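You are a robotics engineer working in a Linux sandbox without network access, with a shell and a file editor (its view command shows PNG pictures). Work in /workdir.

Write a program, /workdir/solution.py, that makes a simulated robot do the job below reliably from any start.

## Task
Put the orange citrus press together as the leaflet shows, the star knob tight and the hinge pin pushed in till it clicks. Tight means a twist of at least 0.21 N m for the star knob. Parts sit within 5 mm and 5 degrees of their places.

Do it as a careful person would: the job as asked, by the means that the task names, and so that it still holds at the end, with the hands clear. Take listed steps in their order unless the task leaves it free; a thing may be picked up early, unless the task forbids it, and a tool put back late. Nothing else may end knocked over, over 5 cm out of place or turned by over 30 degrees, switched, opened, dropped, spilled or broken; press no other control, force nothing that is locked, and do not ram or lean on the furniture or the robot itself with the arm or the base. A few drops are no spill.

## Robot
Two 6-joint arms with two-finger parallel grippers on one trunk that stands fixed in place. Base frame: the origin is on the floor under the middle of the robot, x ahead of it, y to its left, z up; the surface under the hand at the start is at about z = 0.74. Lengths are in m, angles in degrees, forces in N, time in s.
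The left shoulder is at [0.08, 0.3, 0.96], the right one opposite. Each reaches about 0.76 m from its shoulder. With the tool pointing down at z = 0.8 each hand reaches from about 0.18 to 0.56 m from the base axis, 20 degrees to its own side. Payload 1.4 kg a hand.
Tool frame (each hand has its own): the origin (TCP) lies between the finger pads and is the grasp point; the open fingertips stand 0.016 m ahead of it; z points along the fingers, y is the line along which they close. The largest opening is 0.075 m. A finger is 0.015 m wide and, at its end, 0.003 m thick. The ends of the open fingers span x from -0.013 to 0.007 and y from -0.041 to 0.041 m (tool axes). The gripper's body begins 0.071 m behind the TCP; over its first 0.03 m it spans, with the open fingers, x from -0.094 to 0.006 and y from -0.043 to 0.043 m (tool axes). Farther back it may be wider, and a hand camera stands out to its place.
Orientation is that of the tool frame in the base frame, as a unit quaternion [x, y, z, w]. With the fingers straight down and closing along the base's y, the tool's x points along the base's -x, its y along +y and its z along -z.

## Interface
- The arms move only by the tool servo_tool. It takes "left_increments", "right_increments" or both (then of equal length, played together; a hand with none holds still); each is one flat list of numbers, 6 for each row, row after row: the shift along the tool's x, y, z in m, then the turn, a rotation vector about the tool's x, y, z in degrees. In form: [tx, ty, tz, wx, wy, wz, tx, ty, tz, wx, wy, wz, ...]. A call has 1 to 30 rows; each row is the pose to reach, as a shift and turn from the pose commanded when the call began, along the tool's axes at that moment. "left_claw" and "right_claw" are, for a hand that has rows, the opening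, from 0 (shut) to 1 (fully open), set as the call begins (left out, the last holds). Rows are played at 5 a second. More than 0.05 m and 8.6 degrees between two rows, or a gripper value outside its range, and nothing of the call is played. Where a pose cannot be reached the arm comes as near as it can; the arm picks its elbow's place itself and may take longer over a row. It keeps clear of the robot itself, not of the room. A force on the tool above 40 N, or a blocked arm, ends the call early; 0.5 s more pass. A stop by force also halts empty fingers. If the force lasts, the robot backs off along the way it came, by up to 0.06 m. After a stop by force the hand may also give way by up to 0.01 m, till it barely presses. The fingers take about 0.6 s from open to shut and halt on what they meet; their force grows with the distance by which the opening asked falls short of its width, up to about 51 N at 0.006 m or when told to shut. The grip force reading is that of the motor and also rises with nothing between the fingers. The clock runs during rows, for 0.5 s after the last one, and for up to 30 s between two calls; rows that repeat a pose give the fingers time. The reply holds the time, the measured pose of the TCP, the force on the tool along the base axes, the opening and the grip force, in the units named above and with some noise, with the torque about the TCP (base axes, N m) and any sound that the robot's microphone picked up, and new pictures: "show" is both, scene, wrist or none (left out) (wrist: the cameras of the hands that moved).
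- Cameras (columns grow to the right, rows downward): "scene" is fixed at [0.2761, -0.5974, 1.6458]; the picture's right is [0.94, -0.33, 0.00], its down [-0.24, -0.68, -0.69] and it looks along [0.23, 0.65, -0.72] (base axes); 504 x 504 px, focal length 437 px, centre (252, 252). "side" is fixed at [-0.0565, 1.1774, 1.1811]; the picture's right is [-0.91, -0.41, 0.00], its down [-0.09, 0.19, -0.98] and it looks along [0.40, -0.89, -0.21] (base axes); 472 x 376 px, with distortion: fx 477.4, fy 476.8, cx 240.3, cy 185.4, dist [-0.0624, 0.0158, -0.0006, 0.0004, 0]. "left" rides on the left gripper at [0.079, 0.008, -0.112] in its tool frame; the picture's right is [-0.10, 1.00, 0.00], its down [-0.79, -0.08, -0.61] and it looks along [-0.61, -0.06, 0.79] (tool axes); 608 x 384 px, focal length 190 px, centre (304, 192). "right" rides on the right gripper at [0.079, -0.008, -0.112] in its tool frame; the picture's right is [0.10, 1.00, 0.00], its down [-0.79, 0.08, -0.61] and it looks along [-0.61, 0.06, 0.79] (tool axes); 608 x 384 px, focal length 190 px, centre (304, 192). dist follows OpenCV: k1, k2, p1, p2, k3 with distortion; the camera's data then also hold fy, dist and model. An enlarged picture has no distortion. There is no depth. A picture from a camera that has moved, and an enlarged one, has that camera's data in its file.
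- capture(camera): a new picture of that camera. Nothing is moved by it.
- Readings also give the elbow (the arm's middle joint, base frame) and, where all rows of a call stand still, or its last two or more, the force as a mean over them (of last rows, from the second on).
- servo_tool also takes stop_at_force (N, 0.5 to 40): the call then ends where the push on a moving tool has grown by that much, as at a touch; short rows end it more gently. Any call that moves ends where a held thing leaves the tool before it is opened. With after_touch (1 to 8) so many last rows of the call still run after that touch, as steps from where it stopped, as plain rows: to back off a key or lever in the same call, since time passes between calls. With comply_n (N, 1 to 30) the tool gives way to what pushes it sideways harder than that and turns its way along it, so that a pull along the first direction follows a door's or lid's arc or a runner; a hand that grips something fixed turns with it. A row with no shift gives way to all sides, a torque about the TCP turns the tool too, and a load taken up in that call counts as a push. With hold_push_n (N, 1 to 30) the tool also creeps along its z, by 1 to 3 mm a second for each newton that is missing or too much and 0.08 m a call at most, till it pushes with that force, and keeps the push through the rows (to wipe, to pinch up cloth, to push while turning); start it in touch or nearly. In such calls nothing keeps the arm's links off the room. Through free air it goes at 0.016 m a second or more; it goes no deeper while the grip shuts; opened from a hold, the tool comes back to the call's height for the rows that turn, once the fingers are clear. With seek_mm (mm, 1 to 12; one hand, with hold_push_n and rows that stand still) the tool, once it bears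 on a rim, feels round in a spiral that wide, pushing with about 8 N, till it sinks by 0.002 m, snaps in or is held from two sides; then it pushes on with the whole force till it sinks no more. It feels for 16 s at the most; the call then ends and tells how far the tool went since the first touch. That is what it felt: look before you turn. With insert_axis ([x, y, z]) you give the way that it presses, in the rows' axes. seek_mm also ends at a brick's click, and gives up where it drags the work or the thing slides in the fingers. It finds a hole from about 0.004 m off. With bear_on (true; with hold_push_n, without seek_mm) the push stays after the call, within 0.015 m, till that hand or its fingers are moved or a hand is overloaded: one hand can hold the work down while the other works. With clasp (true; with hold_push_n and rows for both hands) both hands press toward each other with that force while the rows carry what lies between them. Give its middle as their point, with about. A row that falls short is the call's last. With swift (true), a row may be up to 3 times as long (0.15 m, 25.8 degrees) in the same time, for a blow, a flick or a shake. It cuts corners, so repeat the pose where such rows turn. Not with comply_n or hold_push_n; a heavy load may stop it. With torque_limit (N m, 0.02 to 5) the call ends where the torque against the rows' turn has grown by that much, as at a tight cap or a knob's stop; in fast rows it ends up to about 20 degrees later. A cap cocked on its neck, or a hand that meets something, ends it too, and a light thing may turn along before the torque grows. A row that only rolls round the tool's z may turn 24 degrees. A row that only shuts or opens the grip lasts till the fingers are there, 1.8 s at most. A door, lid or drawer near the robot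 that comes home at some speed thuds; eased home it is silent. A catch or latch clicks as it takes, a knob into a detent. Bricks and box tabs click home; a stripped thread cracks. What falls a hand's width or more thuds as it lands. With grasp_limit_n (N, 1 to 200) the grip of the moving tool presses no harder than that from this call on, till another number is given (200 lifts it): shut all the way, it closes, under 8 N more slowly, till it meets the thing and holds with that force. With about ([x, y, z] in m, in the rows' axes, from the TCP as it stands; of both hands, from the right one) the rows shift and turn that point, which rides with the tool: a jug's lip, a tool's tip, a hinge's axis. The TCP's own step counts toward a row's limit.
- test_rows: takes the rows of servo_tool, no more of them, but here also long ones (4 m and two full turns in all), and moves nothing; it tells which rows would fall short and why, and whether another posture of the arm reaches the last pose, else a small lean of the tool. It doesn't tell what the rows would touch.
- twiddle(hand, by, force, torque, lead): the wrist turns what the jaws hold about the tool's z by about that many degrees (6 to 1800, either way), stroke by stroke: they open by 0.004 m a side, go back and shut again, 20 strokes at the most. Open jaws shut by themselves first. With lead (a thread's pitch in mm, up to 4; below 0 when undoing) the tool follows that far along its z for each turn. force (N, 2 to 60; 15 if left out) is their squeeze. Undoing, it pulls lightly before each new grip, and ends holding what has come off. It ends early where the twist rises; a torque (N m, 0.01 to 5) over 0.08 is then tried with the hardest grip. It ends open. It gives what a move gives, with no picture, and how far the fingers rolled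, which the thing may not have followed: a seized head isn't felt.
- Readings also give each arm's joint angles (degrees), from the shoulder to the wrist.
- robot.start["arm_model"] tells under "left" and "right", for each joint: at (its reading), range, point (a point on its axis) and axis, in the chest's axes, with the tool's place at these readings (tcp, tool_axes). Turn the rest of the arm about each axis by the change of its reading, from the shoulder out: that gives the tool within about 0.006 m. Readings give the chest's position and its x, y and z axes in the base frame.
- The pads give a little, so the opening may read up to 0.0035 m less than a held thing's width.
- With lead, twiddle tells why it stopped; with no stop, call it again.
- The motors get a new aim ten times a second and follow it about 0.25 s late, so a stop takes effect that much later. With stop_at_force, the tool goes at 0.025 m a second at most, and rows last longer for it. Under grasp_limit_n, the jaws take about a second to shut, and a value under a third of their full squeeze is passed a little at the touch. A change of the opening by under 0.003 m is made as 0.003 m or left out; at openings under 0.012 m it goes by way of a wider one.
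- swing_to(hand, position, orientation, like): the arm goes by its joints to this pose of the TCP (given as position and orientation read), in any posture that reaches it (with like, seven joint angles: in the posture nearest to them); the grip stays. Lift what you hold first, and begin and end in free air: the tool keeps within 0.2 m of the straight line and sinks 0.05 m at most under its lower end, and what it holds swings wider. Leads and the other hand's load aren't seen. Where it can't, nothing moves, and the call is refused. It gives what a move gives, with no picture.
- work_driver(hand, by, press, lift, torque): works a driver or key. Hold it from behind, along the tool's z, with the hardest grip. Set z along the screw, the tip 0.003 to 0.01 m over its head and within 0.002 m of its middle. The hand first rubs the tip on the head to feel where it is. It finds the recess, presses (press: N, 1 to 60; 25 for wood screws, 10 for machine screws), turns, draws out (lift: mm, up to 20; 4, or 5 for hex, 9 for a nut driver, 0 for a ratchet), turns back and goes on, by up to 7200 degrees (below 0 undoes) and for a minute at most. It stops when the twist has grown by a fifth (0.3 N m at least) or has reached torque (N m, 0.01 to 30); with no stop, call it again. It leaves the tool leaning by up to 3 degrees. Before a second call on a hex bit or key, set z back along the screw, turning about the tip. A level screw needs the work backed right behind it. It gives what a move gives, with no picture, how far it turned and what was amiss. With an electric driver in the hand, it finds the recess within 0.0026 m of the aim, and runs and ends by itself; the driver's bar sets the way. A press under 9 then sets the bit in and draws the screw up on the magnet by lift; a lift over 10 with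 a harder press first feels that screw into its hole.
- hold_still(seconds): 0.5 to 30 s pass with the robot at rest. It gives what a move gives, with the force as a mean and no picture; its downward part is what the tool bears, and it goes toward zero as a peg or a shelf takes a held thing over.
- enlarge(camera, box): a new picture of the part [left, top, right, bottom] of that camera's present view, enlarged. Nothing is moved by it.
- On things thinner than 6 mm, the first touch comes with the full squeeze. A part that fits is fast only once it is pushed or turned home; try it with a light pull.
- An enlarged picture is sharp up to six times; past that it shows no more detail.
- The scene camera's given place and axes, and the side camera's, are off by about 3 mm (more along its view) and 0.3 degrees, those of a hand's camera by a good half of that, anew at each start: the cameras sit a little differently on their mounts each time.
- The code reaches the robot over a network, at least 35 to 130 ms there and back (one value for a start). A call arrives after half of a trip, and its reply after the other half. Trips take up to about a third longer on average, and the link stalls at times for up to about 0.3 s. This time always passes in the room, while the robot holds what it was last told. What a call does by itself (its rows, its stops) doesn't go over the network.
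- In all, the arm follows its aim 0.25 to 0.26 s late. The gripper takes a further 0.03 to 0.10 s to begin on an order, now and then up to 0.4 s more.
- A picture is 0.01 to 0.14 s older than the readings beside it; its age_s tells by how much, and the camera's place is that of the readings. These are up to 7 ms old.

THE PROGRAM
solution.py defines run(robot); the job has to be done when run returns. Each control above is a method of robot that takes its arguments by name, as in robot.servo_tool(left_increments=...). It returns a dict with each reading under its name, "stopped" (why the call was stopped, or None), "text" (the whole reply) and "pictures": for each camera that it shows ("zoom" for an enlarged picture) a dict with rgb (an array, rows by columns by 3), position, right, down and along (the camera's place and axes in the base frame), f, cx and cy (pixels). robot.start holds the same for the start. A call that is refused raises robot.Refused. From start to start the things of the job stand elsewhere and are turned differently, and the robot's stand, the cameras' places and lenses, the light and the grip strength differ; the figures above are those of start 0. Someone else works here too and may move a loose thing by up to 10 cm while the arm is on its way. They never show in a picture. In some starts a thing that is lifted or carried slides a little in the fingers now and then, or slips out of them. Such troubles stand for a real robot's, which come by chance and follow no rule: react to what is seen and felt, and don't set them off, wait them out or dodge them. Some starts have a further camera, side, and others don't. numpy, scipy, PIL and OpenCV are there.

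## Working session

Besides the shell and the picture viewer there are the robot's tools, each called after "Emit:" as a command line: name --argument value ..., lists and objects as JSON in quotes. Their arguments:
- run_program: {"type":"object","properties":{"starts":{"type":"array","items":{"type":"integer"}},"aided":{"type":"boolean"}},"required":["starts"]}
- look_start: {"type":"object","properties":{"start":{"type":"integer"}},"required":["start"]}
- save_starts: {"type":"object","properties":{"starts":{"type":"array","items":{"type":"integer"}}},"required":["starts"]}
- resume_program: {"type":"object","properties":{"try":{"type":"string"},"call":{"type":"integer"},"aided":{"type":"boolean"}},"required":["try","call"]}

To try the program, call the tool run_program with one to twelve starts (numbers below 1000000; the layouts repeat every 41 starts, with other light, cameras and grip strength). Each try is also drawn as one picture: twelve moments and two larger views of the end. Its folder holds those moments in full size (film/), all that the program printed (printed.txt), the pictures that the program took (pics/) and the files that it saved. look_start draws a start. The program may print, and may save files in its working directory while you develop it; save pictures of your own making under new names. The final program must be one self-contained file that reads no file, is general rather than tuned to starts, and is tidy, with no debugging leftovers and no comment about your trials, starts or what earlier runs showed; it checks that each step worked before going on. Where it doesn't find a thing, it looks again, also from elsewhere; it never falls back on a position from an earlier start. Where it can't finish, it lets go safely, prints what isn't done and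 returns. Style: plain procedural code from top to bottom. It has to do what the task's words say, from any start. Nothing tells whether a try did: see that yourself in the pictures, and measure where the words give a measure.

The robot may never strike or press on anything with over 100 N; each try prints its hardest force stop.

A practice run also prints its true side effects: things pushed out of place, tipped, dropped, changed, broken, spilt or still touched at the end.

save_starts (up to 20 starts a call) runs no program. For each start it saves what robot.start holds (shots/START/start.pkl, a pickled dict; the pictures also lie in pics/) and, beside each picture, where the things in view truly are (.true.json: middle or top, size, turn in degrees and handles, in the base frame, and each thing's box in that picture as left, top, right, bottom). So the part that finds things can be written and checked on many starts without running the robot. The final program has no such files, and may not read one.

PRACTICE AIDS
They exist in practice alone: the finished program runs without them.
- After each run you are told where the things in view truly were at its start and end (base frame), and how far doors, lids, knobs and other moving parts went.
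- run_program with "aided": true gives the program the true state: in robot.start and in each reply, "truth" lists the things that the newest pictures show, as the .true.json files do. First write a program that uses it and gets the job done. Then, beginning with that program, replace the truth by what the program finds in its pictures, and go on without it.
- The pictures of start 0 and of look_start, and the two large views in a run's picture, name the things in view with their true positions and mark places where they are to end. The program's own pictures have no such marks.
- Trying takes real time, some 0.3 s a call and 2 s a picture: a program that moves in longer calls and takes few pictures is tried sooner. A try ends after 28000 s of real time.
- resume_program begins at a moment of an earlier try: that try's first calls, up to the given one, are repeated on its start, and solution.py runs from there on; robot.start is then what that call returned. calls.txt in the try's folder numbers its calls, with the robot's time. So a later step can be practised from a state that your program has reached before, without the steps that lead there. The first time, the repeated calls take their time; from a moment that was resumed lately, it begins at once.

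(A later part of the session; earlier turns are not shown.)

View /workdir/runs/012_start8/film.png

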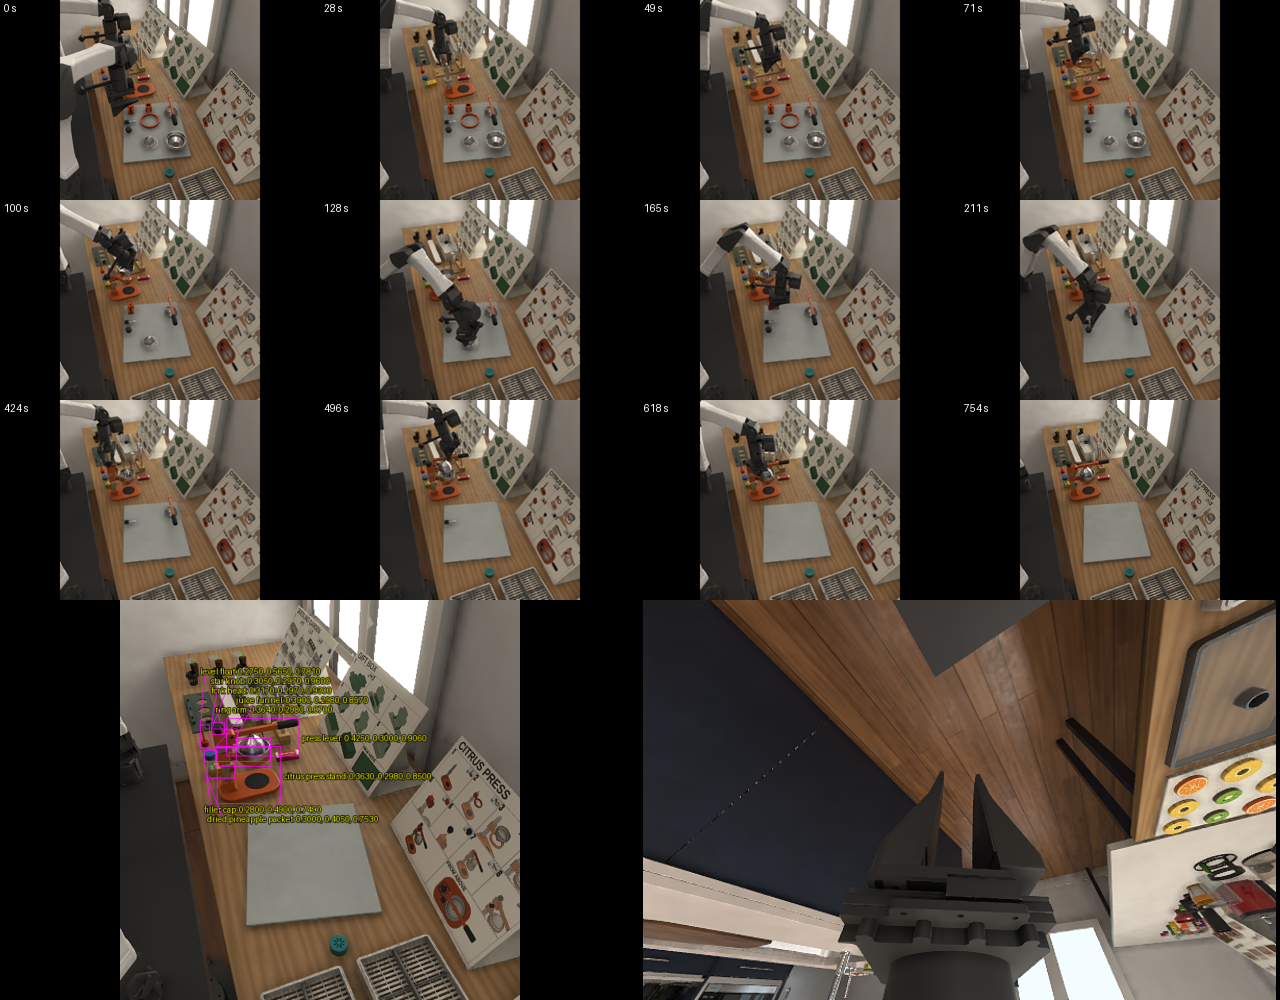

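```bash
cd /workdir && ls && wc -l src/*.py && cat src/a_base.py src/b_mesh.py src/c_fit.py src/c_match.py
```

```text
an1.py
an2.py
an3.py
brief.sh
dev.py
dev_models.py
ed.py
err.pkl
fake.py
fitpar.py
lay.py
mk.sh
mont.py
par.json
par_new.json
pics
rect.py
rep.py
runs
sheet.py
shots
solution.py
src
start0
tplan.py
truth.pkl
tsearch.py
tsearch2.py
tsearch3.py
   130 src/a_base.py
    88 src/b_mesh.py
   189 src/c_fit.py
   102 src/c_match.py
   147 src/d_parts.py
   168 src/e_world.py
    28 src/exp1.py
    17 src/exp2.py
    55 src/exp3.py
    48 src/exp4.py
    37 src/exp5.py
   130 src/f_look.py
   153 src/g_search.py
   303 src/h_plan.py
   124 src/i_move.py
   332 src/j_steps.py
    41 src/x_motion0.py
    78 src/y_debug.py
    23 src/z_aided.py
  2193 total
import numpy as np
import cv2
from scipy.spatial import cKDTree
from scipy.spatial.transform import Rotation


# ---------------------------------------------------------------- poses

UP = np.array([0.0, 0.0, 1.0])


def rot(axis, degrees):
    """Rotation matrix about 'x', 'y', 'z' or a vector."""
    if isinstance(axis, str):
        axis = np.eye(3)['xyz'.index(axis)]
    return cv2.Rodrigues(unit(axis) * np.radians(degrees))[0]


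def unit(v):
    v = np.asarray(v, float)
    return v / np.maximum(np.linalg.norm(v, axis=-1, keepdims=True), 1e-12)


def pose(R=None, p=(0, 0, 0)):
    T = np.eye(4)
    if R is not None:
        T[:3, :3] = R
    T[:3, 3] = p
    return T


def shift(x=0.0, y=0.0, z=0.0):
    return pose(None, (x, y, z))


def turn(axis, degrees):
    return pose(rot(axis, degrees))


def inv(T):
    return pose(T[:3, :3].T, -T[:3, :3].T @ T[:3, 3])


def apply(T, points):
    return np.asarray(points, float) @ T[:3, :3].T + T[:3, 3]


def carried(poses, points):
    """Points as each of many poses carries them."""
    return points @ poses[:, :3, :3].transpose(0, 2, 1) + poses[:, None, :3, 3]


def moved(poses, by):
    poses = np.array(poses)
    poses[..., :3, 3] += by
    return poses


def rotvec(R):
    """Rotation vector in degrees."""
    return Rotation.from_matrix(R[:3, :3]).as_rotvec(degrees=True)


def from_rotvec(w):
    return cv2.Rodrigues(np.radians(np.asarray(w, float)))[0]


def gap(A, B):
    """Distance (m) and angle (degrees) between two poses."""
    return np.linalg.norm(A[:3, 3] - B[:3, 3]), np.linalg.norm(rotvec(A[:3, :3].T @ B[:3, :3]))


def blend(A, B, s):
    R = A[:3, :3] @ from_rotvec(s * rotvec(A[:3, :3].T @ B[:3, :3]))
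    return pose(R, A[:3, 3] + s * (B[:3, 3] - A[:3, 3]))


def yaw_of(T):
    return np.degrees(np.arctan2(T[1, 0], T[0, 0]))


def tilt_of(T):
    return np.degrees(np.arccos(np.clip(T[2, 2], -1, 1)))


def wrap(degrees, period=360.0):
    return (degrees + period / 2) % period - period / 2


# ---------------------------------------------------------------- the arms

SHOULDER = {'left': np.array([0.06, 0.3, 0.96]), 'right': np.array([0.06, -0.3, 0.96])}
UPPER_ARM, FOREARM, WRIST_LINK, SHOULDER_OUT, ELBOW_BEND = 0.264, 0.2522, 0.074, 0.02, 13.75
WRIST_TO_TCP = np.array([0.044, 0.0, 0.1665])
JOINT_LOW = np.array([-148.0, -88, 14, -88, -88, -118])
JOINT_HIGH = np.array([148.0, 118, 175, 88, 88, 118])


def arm_pose(hand, q):
    """Tool pose for joints (azimuth, shoulder, elbow, pitch, side swing, roll)."""
    a2, a3, pitch = np.radians([q[1], q[1] + q[2] - ELBOW_BEND, q[1] + q[2] + q[3]])
    r = SHOULDER_OUT + UPPER_ARM * np.sin(a2) + FOREARM * np.sin(a3) + WRIST_LINK * np.sin(pitch)
    h = UPPER_ARM * np.cos(a2) + FOREARM * np.cos(a3) + WRIST_LINK * np.cos(pitch)
    R = rot('z', q[0]) @ rot('y', np.degrees(pitch)) @ rot('x', q[4]) @ rot('z', q[5])
    return pose(R, SHOULDER[hand] + rot('z', q[0]) @ [r, 0, h] + R @ WRIST_TO_TCP)


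def arm_joints(hand, T):
    """Joints for one or many tool poses, and the room (degrees) to the nearest limit."""
    R, p = T[..., :3, :3], T[..., :3, 3]
    w = p - R @ WRIST_TO_TCP - SHOULDER[hand]
    az = np.arctan2(w[..., 1], w[..., 0])
    c, s = np.cos(az)[..., None], np.sin(az)[..., None]
    row0, row1 = c * R[..., 0, :] + s * R[..., 1, :], c * R[..., 1, :] - s * R[..., 0, :]
    swing = -np.arcsin(np.clip(row1[..., 2], -1, 1))
    pitch = np.arctan2(row0[..., 2], R[..., 2, 2]) % (2 * np.pi)
    roll = np.arctan2(row1[..., 0], row1[..., 1])
    r = np.hypot(w[..., 0], w[..., 1]) - SHOULDER_OUT - WRIST_LINK * np.sin(pitch)
    h = w[..., 2] - WRIST_LINK * np.cos(pitch)
    cos_bend = (r * r + h * h - UPPER_ARM ** 2 - FOREARM ** 2) / (2 * UPPER_ARM * FOREARM)
    bend = np.arccos(np.clip(cos_bend, -1, 1))
    a2 = np.arctan2(r, h) - np.arctan2(FOREARM * np.sin(bend), UPPER_ARM + FOREARM * np.cos(bend))
    a3 = bend + np.radians(ELBOW_BEND)
    q = np.degrees(np.stack([az, a2, a3, pitch - a2 - a3, swing, roll], -1))
    return q, joint_room(q) - 100 * np.maximum(cos_bend - 1, 0)


def joint_room(q):
    """Degrees to the nearest joint limit; a nearly straight elbow counts as one."""
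    return np.minimum(np.minimum(q - JOINT_LOW, JOINT_HIGH - q).min(-1), 0.5 * (q[..., 2] - JOINT_LOW[2]) - 5)


# ---------------------------------------------------------------- meshes

AIR, ORANGE, BLACK, STEEL, GREY, HIDING = range(6)


def circle(r, z, n=32, x=0.0):
    a = np.arange(n) * 2 * np.pi / n
    return np.stack([x + r * np.cos(a), r * np.sin(a), np.full(n, float(z))], 1)


def oblong(x0, x1, half, z, corner=0.0, n=1):
    """Outline of a rectangle whose corners are rounded in n steps."""
    out = []
    for k, (x, y) in enumerate([(x1, half), (x0, half), (x0, -half), (x1, -half)]):
        mid = np.array([x, y]) - corner * np.array([(1, 1), (-1, 1), (-1, -1), (1, -1)][k])
        for a in (k + (np.arange(n + 1) / n if corner else np.zeros(1))) * np.pi / 2:
            out.append([mid[0] + corner * np.cos(a), mid[1] + corner * np.sin(a), z])
    return np.array(out, float)


def square(half, z, corner=0.0, n=1):
    return oblong(-half, half, half, z, corner, n)


def lobed(r, depth, lobes, z, n):
    ring = circle(1.0, z, n)
    ring[:, :2] *= (r - depth * (1 - np.cos(lobes * np.arange(n) * 2 * np.pi / n)) / 2)[:, None]
    return ring


def loft(rings, material, hollow=False, place=None, sharp=40.0):
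    """A solid through outlines (mm): capped at both ends, or closed in itself when hollow."""
    n, m = len(rings[0]), len(rings)
    V = np.concatenate(list(rings) + [rings[0].mean(0)[None], rings[-1].mean(0)[None]]) / 1000
    i = np.arange(n)
    j = (i + 1) % n
    F = []
    for k in range(m if hollow else m - 1):
        a, b = k * n, (k + 1) % m * n
        F += [np.stack([a + i, a + j, b + j], 1), np.stack([a + i, b + j, b + i], 1)]
    if not hollow:
        a = (m - 1) * n
        F += [np.stack([j, i, np.full(n, m * n)], 1), np.stack([a + i, a + j, np.full(n, m * n + 1)], 1)]
    F = np.concatenate(F)
    if place is not None:
        V = apply(place, V)
    if np.linalg.det(V[F]).sum() < 0:
        F = F[:, ::-1]
    return V, F, material, sharp


def lathe(profile, material, hollow=False, place=None, n=32, x=0.0, sharp=40.0):
    return loft([circle(r, z, n, x) for r, z in profile], material, hollow, place, sharp)


def slab(outline_xz, y0, y1, material):
    """A side outline drawn out along y."""
    o = np.array(outline_xz, float)
    return loft([np.stack([o[:, 0], np.full(len(o), y), o[:, 1]], 1) for y in (y0, y1)], material)


def mesh(*solids):
    """Joins solids and lists their edges with the two faces at each."""
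    first = np.cumsum([0] + [len(s[0]) for s in solids])
    V = np.concatenate([s[0] for s in solids])
    F = np.concatenate([s[1] + k for s, k in zip(solids, first)])
    material, limit = (np.concatenate([np.full(len(s[1]), s[k]) for s in solids]) for k in (2, 3))
    N = unit(np.cross(V[F[:, 1]] - V[F[:, 0]], V[F[:, 2]] - V[F[:, 0]]))
    E = np.sort(np.concatenate([F[:, [0, 1]], F[:, [1, 2]], F[:, [2, 0]]]), 1)
    order = np.lexsort(E.T)
    E, faces = E[order][::2], (order % len(F)).reshape(-1, 2)
    bend = np.degrees(np.arccos(np.clip((N[faces[:, 0]] * N[faces[:, 1]]).sum(1), -1, 1)))
    keep = bend > 0.5
    return dict(V=V, F=F, N=N, material=material, E=E[keep], faces=faces[keep],
                sharp=(bend > limit[faces[:, 0]])[keep])


def cloud(m, spacing, corners=True):
    """Points all over the surface of a mesh."""
    a, b, c = m['V'][m['F']].transpose(1, 0, 2)
    area = np.linalg.norm(np.cross(b - a, c - a), axis=1) / 2
    dice = np.random.default_rng(0)
    k = dice.choice(len(area), int(6 * area.sum() / spacing ** 2), p=area / area.sum())
    w = dice.dirichlet([1, 1, 1], len(k))
    points = np.vstack([m['V'][:None if corners else 0], w[:, :1] * a[k] + w[:, 1:2] * b[k] + w[:, 2:] * c[k]])
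    return points[np.unique(np.round(points / spacing), axis=0, return_index=True)[1]]


# ---------------------------------------------------------------- pictures and edges

def layers_of(rgb, blur=0.8):
    """Redness, brightness and warmth, on log scales."""
    r, g, b = cv2.split(cv2.GaussianBlur(rgb.astype(np.float32), (0, 0), blur))
    return cv2.merge([np.log((r + 14) / (g + 14)), np.log((r + g + b) / 3 + 22), np.log((r + 20) / (b + 20))])


def as_view(picture):
    """A picture with its camera."""
    rgb = picture['rgb']
    f, cx, cy = picture['f'], picture['cx'] - 0.5, picture['cy'] - 0.5
    if picture.get('dist') is not None:
        K = np.array([[f, 0, cx], [0, picture.get('fy', f), cy], [0, 0, 1]])
        rgb = cv2.undistort(rgb, K, np.array(picture['dist'], float), None,
                            np.array([[f, 0, cx], [0, f, cy], [0, 0, 1]]))
    axes = Rotation.from_matrix(np.array([picture['right'], picture['down'], picture['along']]).T).as_matrix()
    return dict(rgb=rgb, layers=layers_of(rgb), f=f, centre=np.array([cx, cy]), size=np.array(rgb.shape[1::-1]),
                camera=pose(axes, picture['position']))


def project(view, P):
    """Pixels of points given in the camera's frame."""
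    return view['centre'] + view['f'] * P[..., :2] / np.maximum(P[..., 2:], 1e-3)


def facing(bodies):
    """The triangles of (mesh, pose in the camera's frame) pairs that face the camera, set up for rays."""
    sides, planes, materials, owners = [], [], [], []
    for k, (m, T) in enumerate(bodies):
        V, N = apply(T, m['V']), m['N'] @ T[:3, :3].T
        d = (N * V[m['F'][:, 0]]).sum(1)
        front = d < -1e-7
        a, b, c = V[m['F'][front]].transpose(1, 0, 2)
        sides.append(unit(np.stack([np.cross(b, a), np.cross(c, b), np.cross(a, c)])))
        planes.append(N[front] / d[front, None])
        materials.append(m['material'][front])
        owners.append(np.full(front.sum(), k))
    return (np.concatenate(sides, 1).astype(np.float32), np.concatenate(planes).astype(np.float32),
            np.concatenate(materials), np.concatenate(owners))


def cast(triangles, rays):
    """Depth, material, normal and owner of what each ray (x, y, 1) meets first."""
    sides, planes, materials, owners = triangles
    rays = rays.astype(np.float32)
    inside = np.minimum(np.minimum(rays @ sides[0].T, rays @ sides[1].T), rays @ sides[2].T) > -1e-7
    nearness = (rays @ planes.T) * inside
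    hit = nearness.argmax(1)
    best = nearness[np.arange(len(rays)), hit]
    met = best > 1e-3
    return (1 / np.maximum(best, 1e-3), np.where(met, materials[hit], AIR), unit(planes[hit]),
            np.where(met, owners[hit], -1))


def outline(view, m, T, others=(), count=400, clip=True):
    """Points on the visible edges of a mesh at pose T in the camera's frame, with what lies to either side."""
    V, N = apply(T, m['V']), m['N'] @ T[:3, :3].T
    front = ((N * V[m['F'][:, 0]]).sum(1) < 0)[m['faces']]
    E = m['E'][(front[:, 0] != front[:, 1]) | (m['sharp'] & front.any(1))]
    E = E[(V[E, 2] > 0.02).all(1)]
    ends = project(view, V[E])
    length = np.linalg.norm(ends[:, 1] - ends[:, 0], axis=1)
    if clip:
        length = length * ((ends.max(1) > 0) & (ends.min(1) < view['size'])).all(1)
    total = np.concatenate([[0], np.cumsum(length)])
    if total[-1] < 20:
        return None
    spacing = max(total[-1] / (2 * count), 1.5)
    along = np.arange(spacing / 2, total[-1], spacing)
    k = np.searchsorted(total, along) - 1
    t = ((along - total[k]) / length[k])[:, None]
    P = V[E[k, 0]] * (1 - t) + V[E[k, 1]] * t
    tangent = unit(ends[k, 1] - ends[k, 0])
    normal = np.stack([-tangent[:, 1], tangent[:, 0]], 1)
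    triangles = facing([(m, T)] + list(others))
    rays = P / P[:, 2:]
    keep = cast(triangles, rays)[0] > P[:, 2] - 0.0008
    if clip:
        uv = project(view, P)
        keep &= ((uv > 4) & (uv < view['size'] - 5)).all(1)
    if keep.sum() < 8:
        return None
    k, P, normal, rays = k[keep], P[keep], normal[keep], rays[keep]
    step = np.pad(normal, ((0, 0), (0, 1))) * np.maximum(0.8 / view['f'], 0.0003 / P[:, 2:])
    (d0, m0, n0, o0), (d1, m1, n1, o1) = cast(triangles, rays - step), cast(triangles, rays + step)
    keep = (m0 != m1) | ((n0 * n1).sum(1) < 0.85) | (np.abs(d0 - d1) > 0.006)
    keep &= ((o0 == 0) | (o1 == 0)) & (m0 != HIDING) & (m1 != HIDING) & ((m0 != AIR) | (m1 != AIR))
    dark0, dark1 = m0 == BLACK, m1 == BLACK
    keep &= ~(dark0 & dark1)
    red = (m1 == ORANGE).astype(int) - (m0 == ORANGE) + ((m0 == GREY) & (m1 == AIR)) - ((m1 == GREY) & (m0 == AIR))
    bright = np.where(red == 0, dark0.astype(int) - dark1, 0)
    if keep.sum() < 8:
        return None
    found = dict(points=apply(inv(T), P), normal=normal, red=red, bright=bright,
                 weight=np.where((m0 == m1) & (m0 == ORANGE), 0.5, 1.0), edge=E[k],
                 length=spacing * P[:, 2] / view['f'])
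    found = {key: value[keep] for key, value in found.items()}
    # Edges that fall together in the picture count as one.
    marks = np.hstack([project(view, P[keep]), spacing * np.abs(normal[keep])])
    found['weight'] /= cKDTree(marks).query_ball_point(marks, 0.7 * spacing, return_length=True)
    return found


def edge_strength(slope, red, bright):
    """How well slopes (last axis: redness, brightness, warmth) suit each kind of edge; 1 is a fair edge."""
    plain = np.hypot(slope[..., 1], 0.8 * slope[..., 2]) / 0.035
    return np.maximum(np.where(red != 0, red * slope[..., 0] / 0.04,
                               np.where(bright != 0, bright * slope[..., 1] / 0.07, plain)), 0)


def edge_candidates(view, samples, T, reach, keep=4):
    """The strongest picture edges along each sample's normal: offsets in pixels, and their worth."""
    uv, normal = project(view, apply(T, samples['points'])), samples['normal']
    stride = max(1.0, reach / 24)
    steps = np.arange(-np.ceil(reach / stride) - 2, np.ceil(reach / stride) + 3) * stride
    tangent = normal[:, ::-1] * [1, -1]
    layers = view['layers'] if stride < 1.3 else cv2.GaussianBlur(view['layers'], (0, 0), 0.5 * stride)
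    profile = 0
    for side in (-1.5, 0, 1.5):
        grid = ((uv + side * stride * tangent)[:, None] + steps[:, None] * normal[:, None]).astype(np.float32)
        profile = profile + cv2.remap(layers, grid, None, cv2.INTER_LINEAR, borderMode=cv2.BORDER_REPLICATE) / 3
    g = edge_strength((profile[:, 2:] - profile[:, :-2]) / 2, samples['red'][:, None], samples['bright'][:, None])
    a, b, c = g[:, :-2], g[:, 1:-1], g[:, 2:]
    peaks = np.where((b > a) & (b >= c) & (b > 0.3), b, 0)
    offset = steps[2:-2] + stride * np.clip(0.5 * (a - c) / np.minimum(a - 2 * b + c, -1e-6), -0.5, 0.5)
    best = np.argsort(-peaks, 1)[:, :keep]
    peaks, offset = np.take_along_axis(peaks, best, 1), np.take_along_axis(offset, best, 1)
    worth = peaks ** 2 / (peaks ** 2 + 0.6) * (peaks / np.maximum(peaks[:, :1], 1e-6)) ** (2 / keep)
    return (uv * normal).sum(1)[:, None] + offset, worth


def nudge(T, x):
    """T moved by x: a shift (m) and a turn (radians), both in its own frame."""
    return T @ pose(cv2.Rodrigues(np.array(x[3:], float))[0], x[:3])


def offset_of(T0, T):
    D = inv(T0) @ T
    return np.concatenate([D[:3, 3], np.radians(rotvec(D))])


def edge_jacobian(view, samples, T):
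    """Each sample's place along its normal (pixels), and how that changes with a nudge of T."""
    P, n = apply(T, samples['points']), samples['normal']
    g = np.concatenate([n, -(n * P[:, :2]).sum(1, keepdims=True) / P[:, 2:]], 1) * view['f'] / P[:, 2:]
    g = g @ T[:3, :3]
    return (project(view, P) * n).sum(1), np.concatenate([g, np.cross(samples['points'], g)], 1)


def weigh_edges(miss, worth, sigma):
    """Blends each sample's candidates by their distance: its likely miss and its weight."""
    w = worth * np.exp(-0.5 * (miss / sigma) ** 2)
    total = w.sum(1)
    return (w * miss).sum(1) / np.maximum(total, 1e-9), total / (total + 0.25)


def fit_edges(view, m, T0, covariance, others=(), reach=0.008, start=None, count=400):
    """Fits a mesh to a picture, from a guess T0 in the camera's frame with its covariance.

    Gives the pose, the information that the picture holds about it, the share of the edges that were met
    beyond what chance would meet, and their length."""
    T = T0 if start is None else start
    prior = np.linalg.inv(covariance)
    per_metre = view['f'] / max(apply(T, m['V'].mean(0))[2], 0.05)
    finest = max(0.9, 0.00025 * per_metre)
    span = max(reach * per_metre, 4 * finest)
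    while True:
        samples = outline(view, m, T, others, count)
        if samples is None:
            return T0, np.zeros((6, 6)), 0.0, 0.0
        found, worth = edge_candidates(view, samples, T, span)
        independent = min(1.0, 40 / len(found))
        for sigma in np.geomspace(span / 2, max(span / 6, finest), 6):
            place, J = edge_jacobian(view, samples, T)
            miss, w = weigh_edges(found - place[:, None], worth, sigma)
            w = w * samples['weight'] * independent / max(0.5 * sigma, 0.8 * finest) ** 2
            information = (J.T * w) @ J
            T = nudge(T, np.linalg.solve(information + prior, (J.T * w) @ miss - prior @ offset_of(T0, T)))
        if span <= 4 * finest:
            break
        span = max(span / 2.2, 4 * finest)
    found, worth = edge_candidates(view, samples, T, 14 * finest, keep=8)
    miss = (found - edge_jacobian(view, samples, T)[0][:, None]) / finest
    met = [np.average((worth * np.exp(-0.5 * ((miss - beside) / 1.5) ** 2)).max(1), weights=samples['weight'])
           for beside in (0, -12, -9, -6, 6, 9, 12)]
    return T, information, met[0] - np.mean(met[1:]), samples['length'] @ samples['weight']


# ---------------------------------------------------------------- templates

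def cue_maps(rgb):
    """For each pixel, 0 to 255: three kinds of edge in eight directions, then one map for each material's colour.

    An edge counts for less where the picture is full of its kind."""
    layers = layers_of(rgb, 0.6)
    gx, gy = (cv2.Sobel(layers, -1, *d, scale=1 / 8) for d in ((1, 0), (0, 1)))
    slopes = [gx * np.float32(np.cos(a)) + gy * np.float32(np.sin(a)) for a in np.arange(8) * np.pi / 4]
    maps = []
    for red, bright in ((1, 0), (0, 1), (0, 0)):
        g = [edge_strength(slope, red, bright) for slope in slopes]
        for k in range(8):
            pure = np.maximum(g[k] - 0.8 * np.maximum(g[k - 2], g[k - 6]), 0) ** 2
            edge = cv2.dilate(pure / (pure + 0.7), np.ones((3, 3)))
            maps.append(np.clip(edge - cv2.blur(edge, (41, 41)) + 0.25, 0, 1))
    return (255 * np.array(maps + colour_maps(layers))).astype(np.uint8)


def colour_maps(layers):
    redness, brightness, warmth = cv2.split(layers)
    dark = np.clip((np.percentile(brightness, 70) - brightness - 0.35) / 0.3, 0, 1)
    orange = np.clip((redness - 0.42) / 0.18, 0, 1)
    grey = np.clip((0.27 - redness) / 0.12, 0, 1) * np.clip((0.65 - warmth) / 0.25, 0, 1)
    return [0 * dark, orange, dark * (1 - orange), 0.5 * (1 - orange + grey), grey * (1 - dark)]


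def evenly(weights, count):
    """Indices drawn at even steps of these weights."""
    return np.searchsorted(np.cumsum(weights), (np.arange(count) + 0.5) / count * weights.sum())


def template(view, m, T, others=(), clip=True, edges=70, patches=26):
    """Points of a mesh, seen at T, at which a picture should show an edge or a colour. None if too little is seen."""
    samples = outline(view, m, T, others, 2 * edges, clip)
    if samples is None:
        return None
    P = apply(T, m['skin'])
    depth, material, normal, owner = cast(facing([(m, T)] + list(others)), P / P[:, 2:])
    seen = (owner == 0) & (depth > P[:, 2] - 0.001) & (np.abs((normal * unit(P)).sum(1)) > 0.3)
    if clip:
        seen &= ((project(view, P) > 0) & (project(view, P) < view['size'])).all(1)
    if not seen.any():
        return None
    e, c = evenly(samples['weight'], edges), evenly(seen / (np.bincount(material[seen], minlength=6)[material] + 3), patches)
    red, bright = samples['red'][e], samples['bright'][e]
    tangent = unit(np.diff(m['V'][samples['edge'][e]], axis=1)[:, 0]) * np.where(red + bright < 0, -1, 1)[:, None]
    return dict(points=np.vstack([samples['points'][e], m['skin'][c]]), tangent=np.pad(tangent, ((0, patches), (0, 0))),
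                first=np.concatenate([np.select([red != 0, bright != 0], [0, 8], 16), 24 + material[c]]))


def match(view, maps, templates, poses, reach, stride):
    """Scores (0 to 1) of templates at poses in the camera's frame, each shifted by up to reach pixels either way."""
    points, tangent, first = (np.array([t[key] for t in templates]) for key in ('points', 'tangent', 'first'))
    uv = project(view, carried(poses, points))
    along = project(view, carried(poses, points + 0.001 * tangent)) - uv
    direction = np.round(np.arctan2(along[..., 0], -along[..., 1]) * 4 / np.pi).astype(int) % 8
    channel = np.where(first < 24, first + direction, first)
    n = int(np.ceil(reach / stride)) * stride
    windows = np.lib.stride_tricks.sliding_window_view(maps, (2 * n + 1,) * 2, (1, 2))[..., ::stride, ::stride]
    corner = np.clip(np.round(uv).astype(int) - n, 0, np.array(windows.shape[2:0:-1]) - 1)
    total = windows[channel, corner[..., 1], corner[..., 0]].sum(1, dtype=np.uint16)
    return total / (255.0 * first.shape[1]), np.arange(-n, n + 1, stride)


def resampled(view, scale, border):
    """The cue maps of a view at another scale, in a blank border, and the lens that goes with them."""
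    rgb = cv2.resize(view['rgb'], None, fx=scale, fy=scale, interpolation=cv2.INTER_AREA if scale < 1 else cv2.INTER_CUBIC)
    maps = np.pad(cue_maps(rgb), ((0, 0), (border, border), (border, border)), constant_values=70)
    return dict(f=view['f'] * scale, centre=(view['centre'] + 0.5) * scale - 0.5 + border), maps


def likely_starts(view, m, T0, S, others, count):
    """The poses around T0, within the covariance S, at which a mesh best suits the picture at a coarse scale."""
    shape = template(view, m, T0, others)
    if shape is None:
        return []
    middle = shape['points'].mean(0)
    depth = max(apply(T0, middle)[2], 0.05)
    J = np.hstack([T0[:3, :3], T0[:3, :3] @ np.cross(middle, np.eye(3))])
    ray = apply(T0, middle) / depth
    across = np.array([[1, 0, -ray[0]], [0, 1, -ray[1]]]) @ J
    C = across @ S @ across.T
    pixel = np.clip(np.ptp(m['V'], axis=0).max() / 80, 0.0007, 0.0013)
    reach = int(np.clip(3.5 * np.sqrt(np.diag(C).max()) / pixel, 3, 40))
    lens, maps = resampled(view, depth / view['f'] / pixel, 2 * reach + 4)
    gain = S @ across.T @ np.linalg.inv(C)
    draws = np.random.default_rng(1).multivariate_normal(np.zeros(6), S, 60) * np.linspace(0, 1.5, 60)[:, None]
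    draws -= draws @ across.T @ gain.T
    scores, steps = match(lens, maps, [shape], np.array([nudge(T0, x) for x in draws]), reach, 1)
    shifts = pixel * np.stack(np.meshgrid(steps, steps), -1)
    scores -= 0.004 * (shifts @ np.linalg.inv(C) * shifts).sum(-1)
    scores -= 0.002 * (draws @ np.linalg.inv(S) * draws).sum(1)[:, None, None]
    starts = []
    for _ in range(count):
        k, v, u = np.unravel_index(scores.argmax(), scores.shape)
        starts.append(moved(nudge(T0, draws[k]), [*shifts[v, u], 0]))
        scores[k] = 0
        scores[:, max(v - 1, 0):v + 2, max(u - 1, 0):u + 2] -= 0.03
    return starts
```

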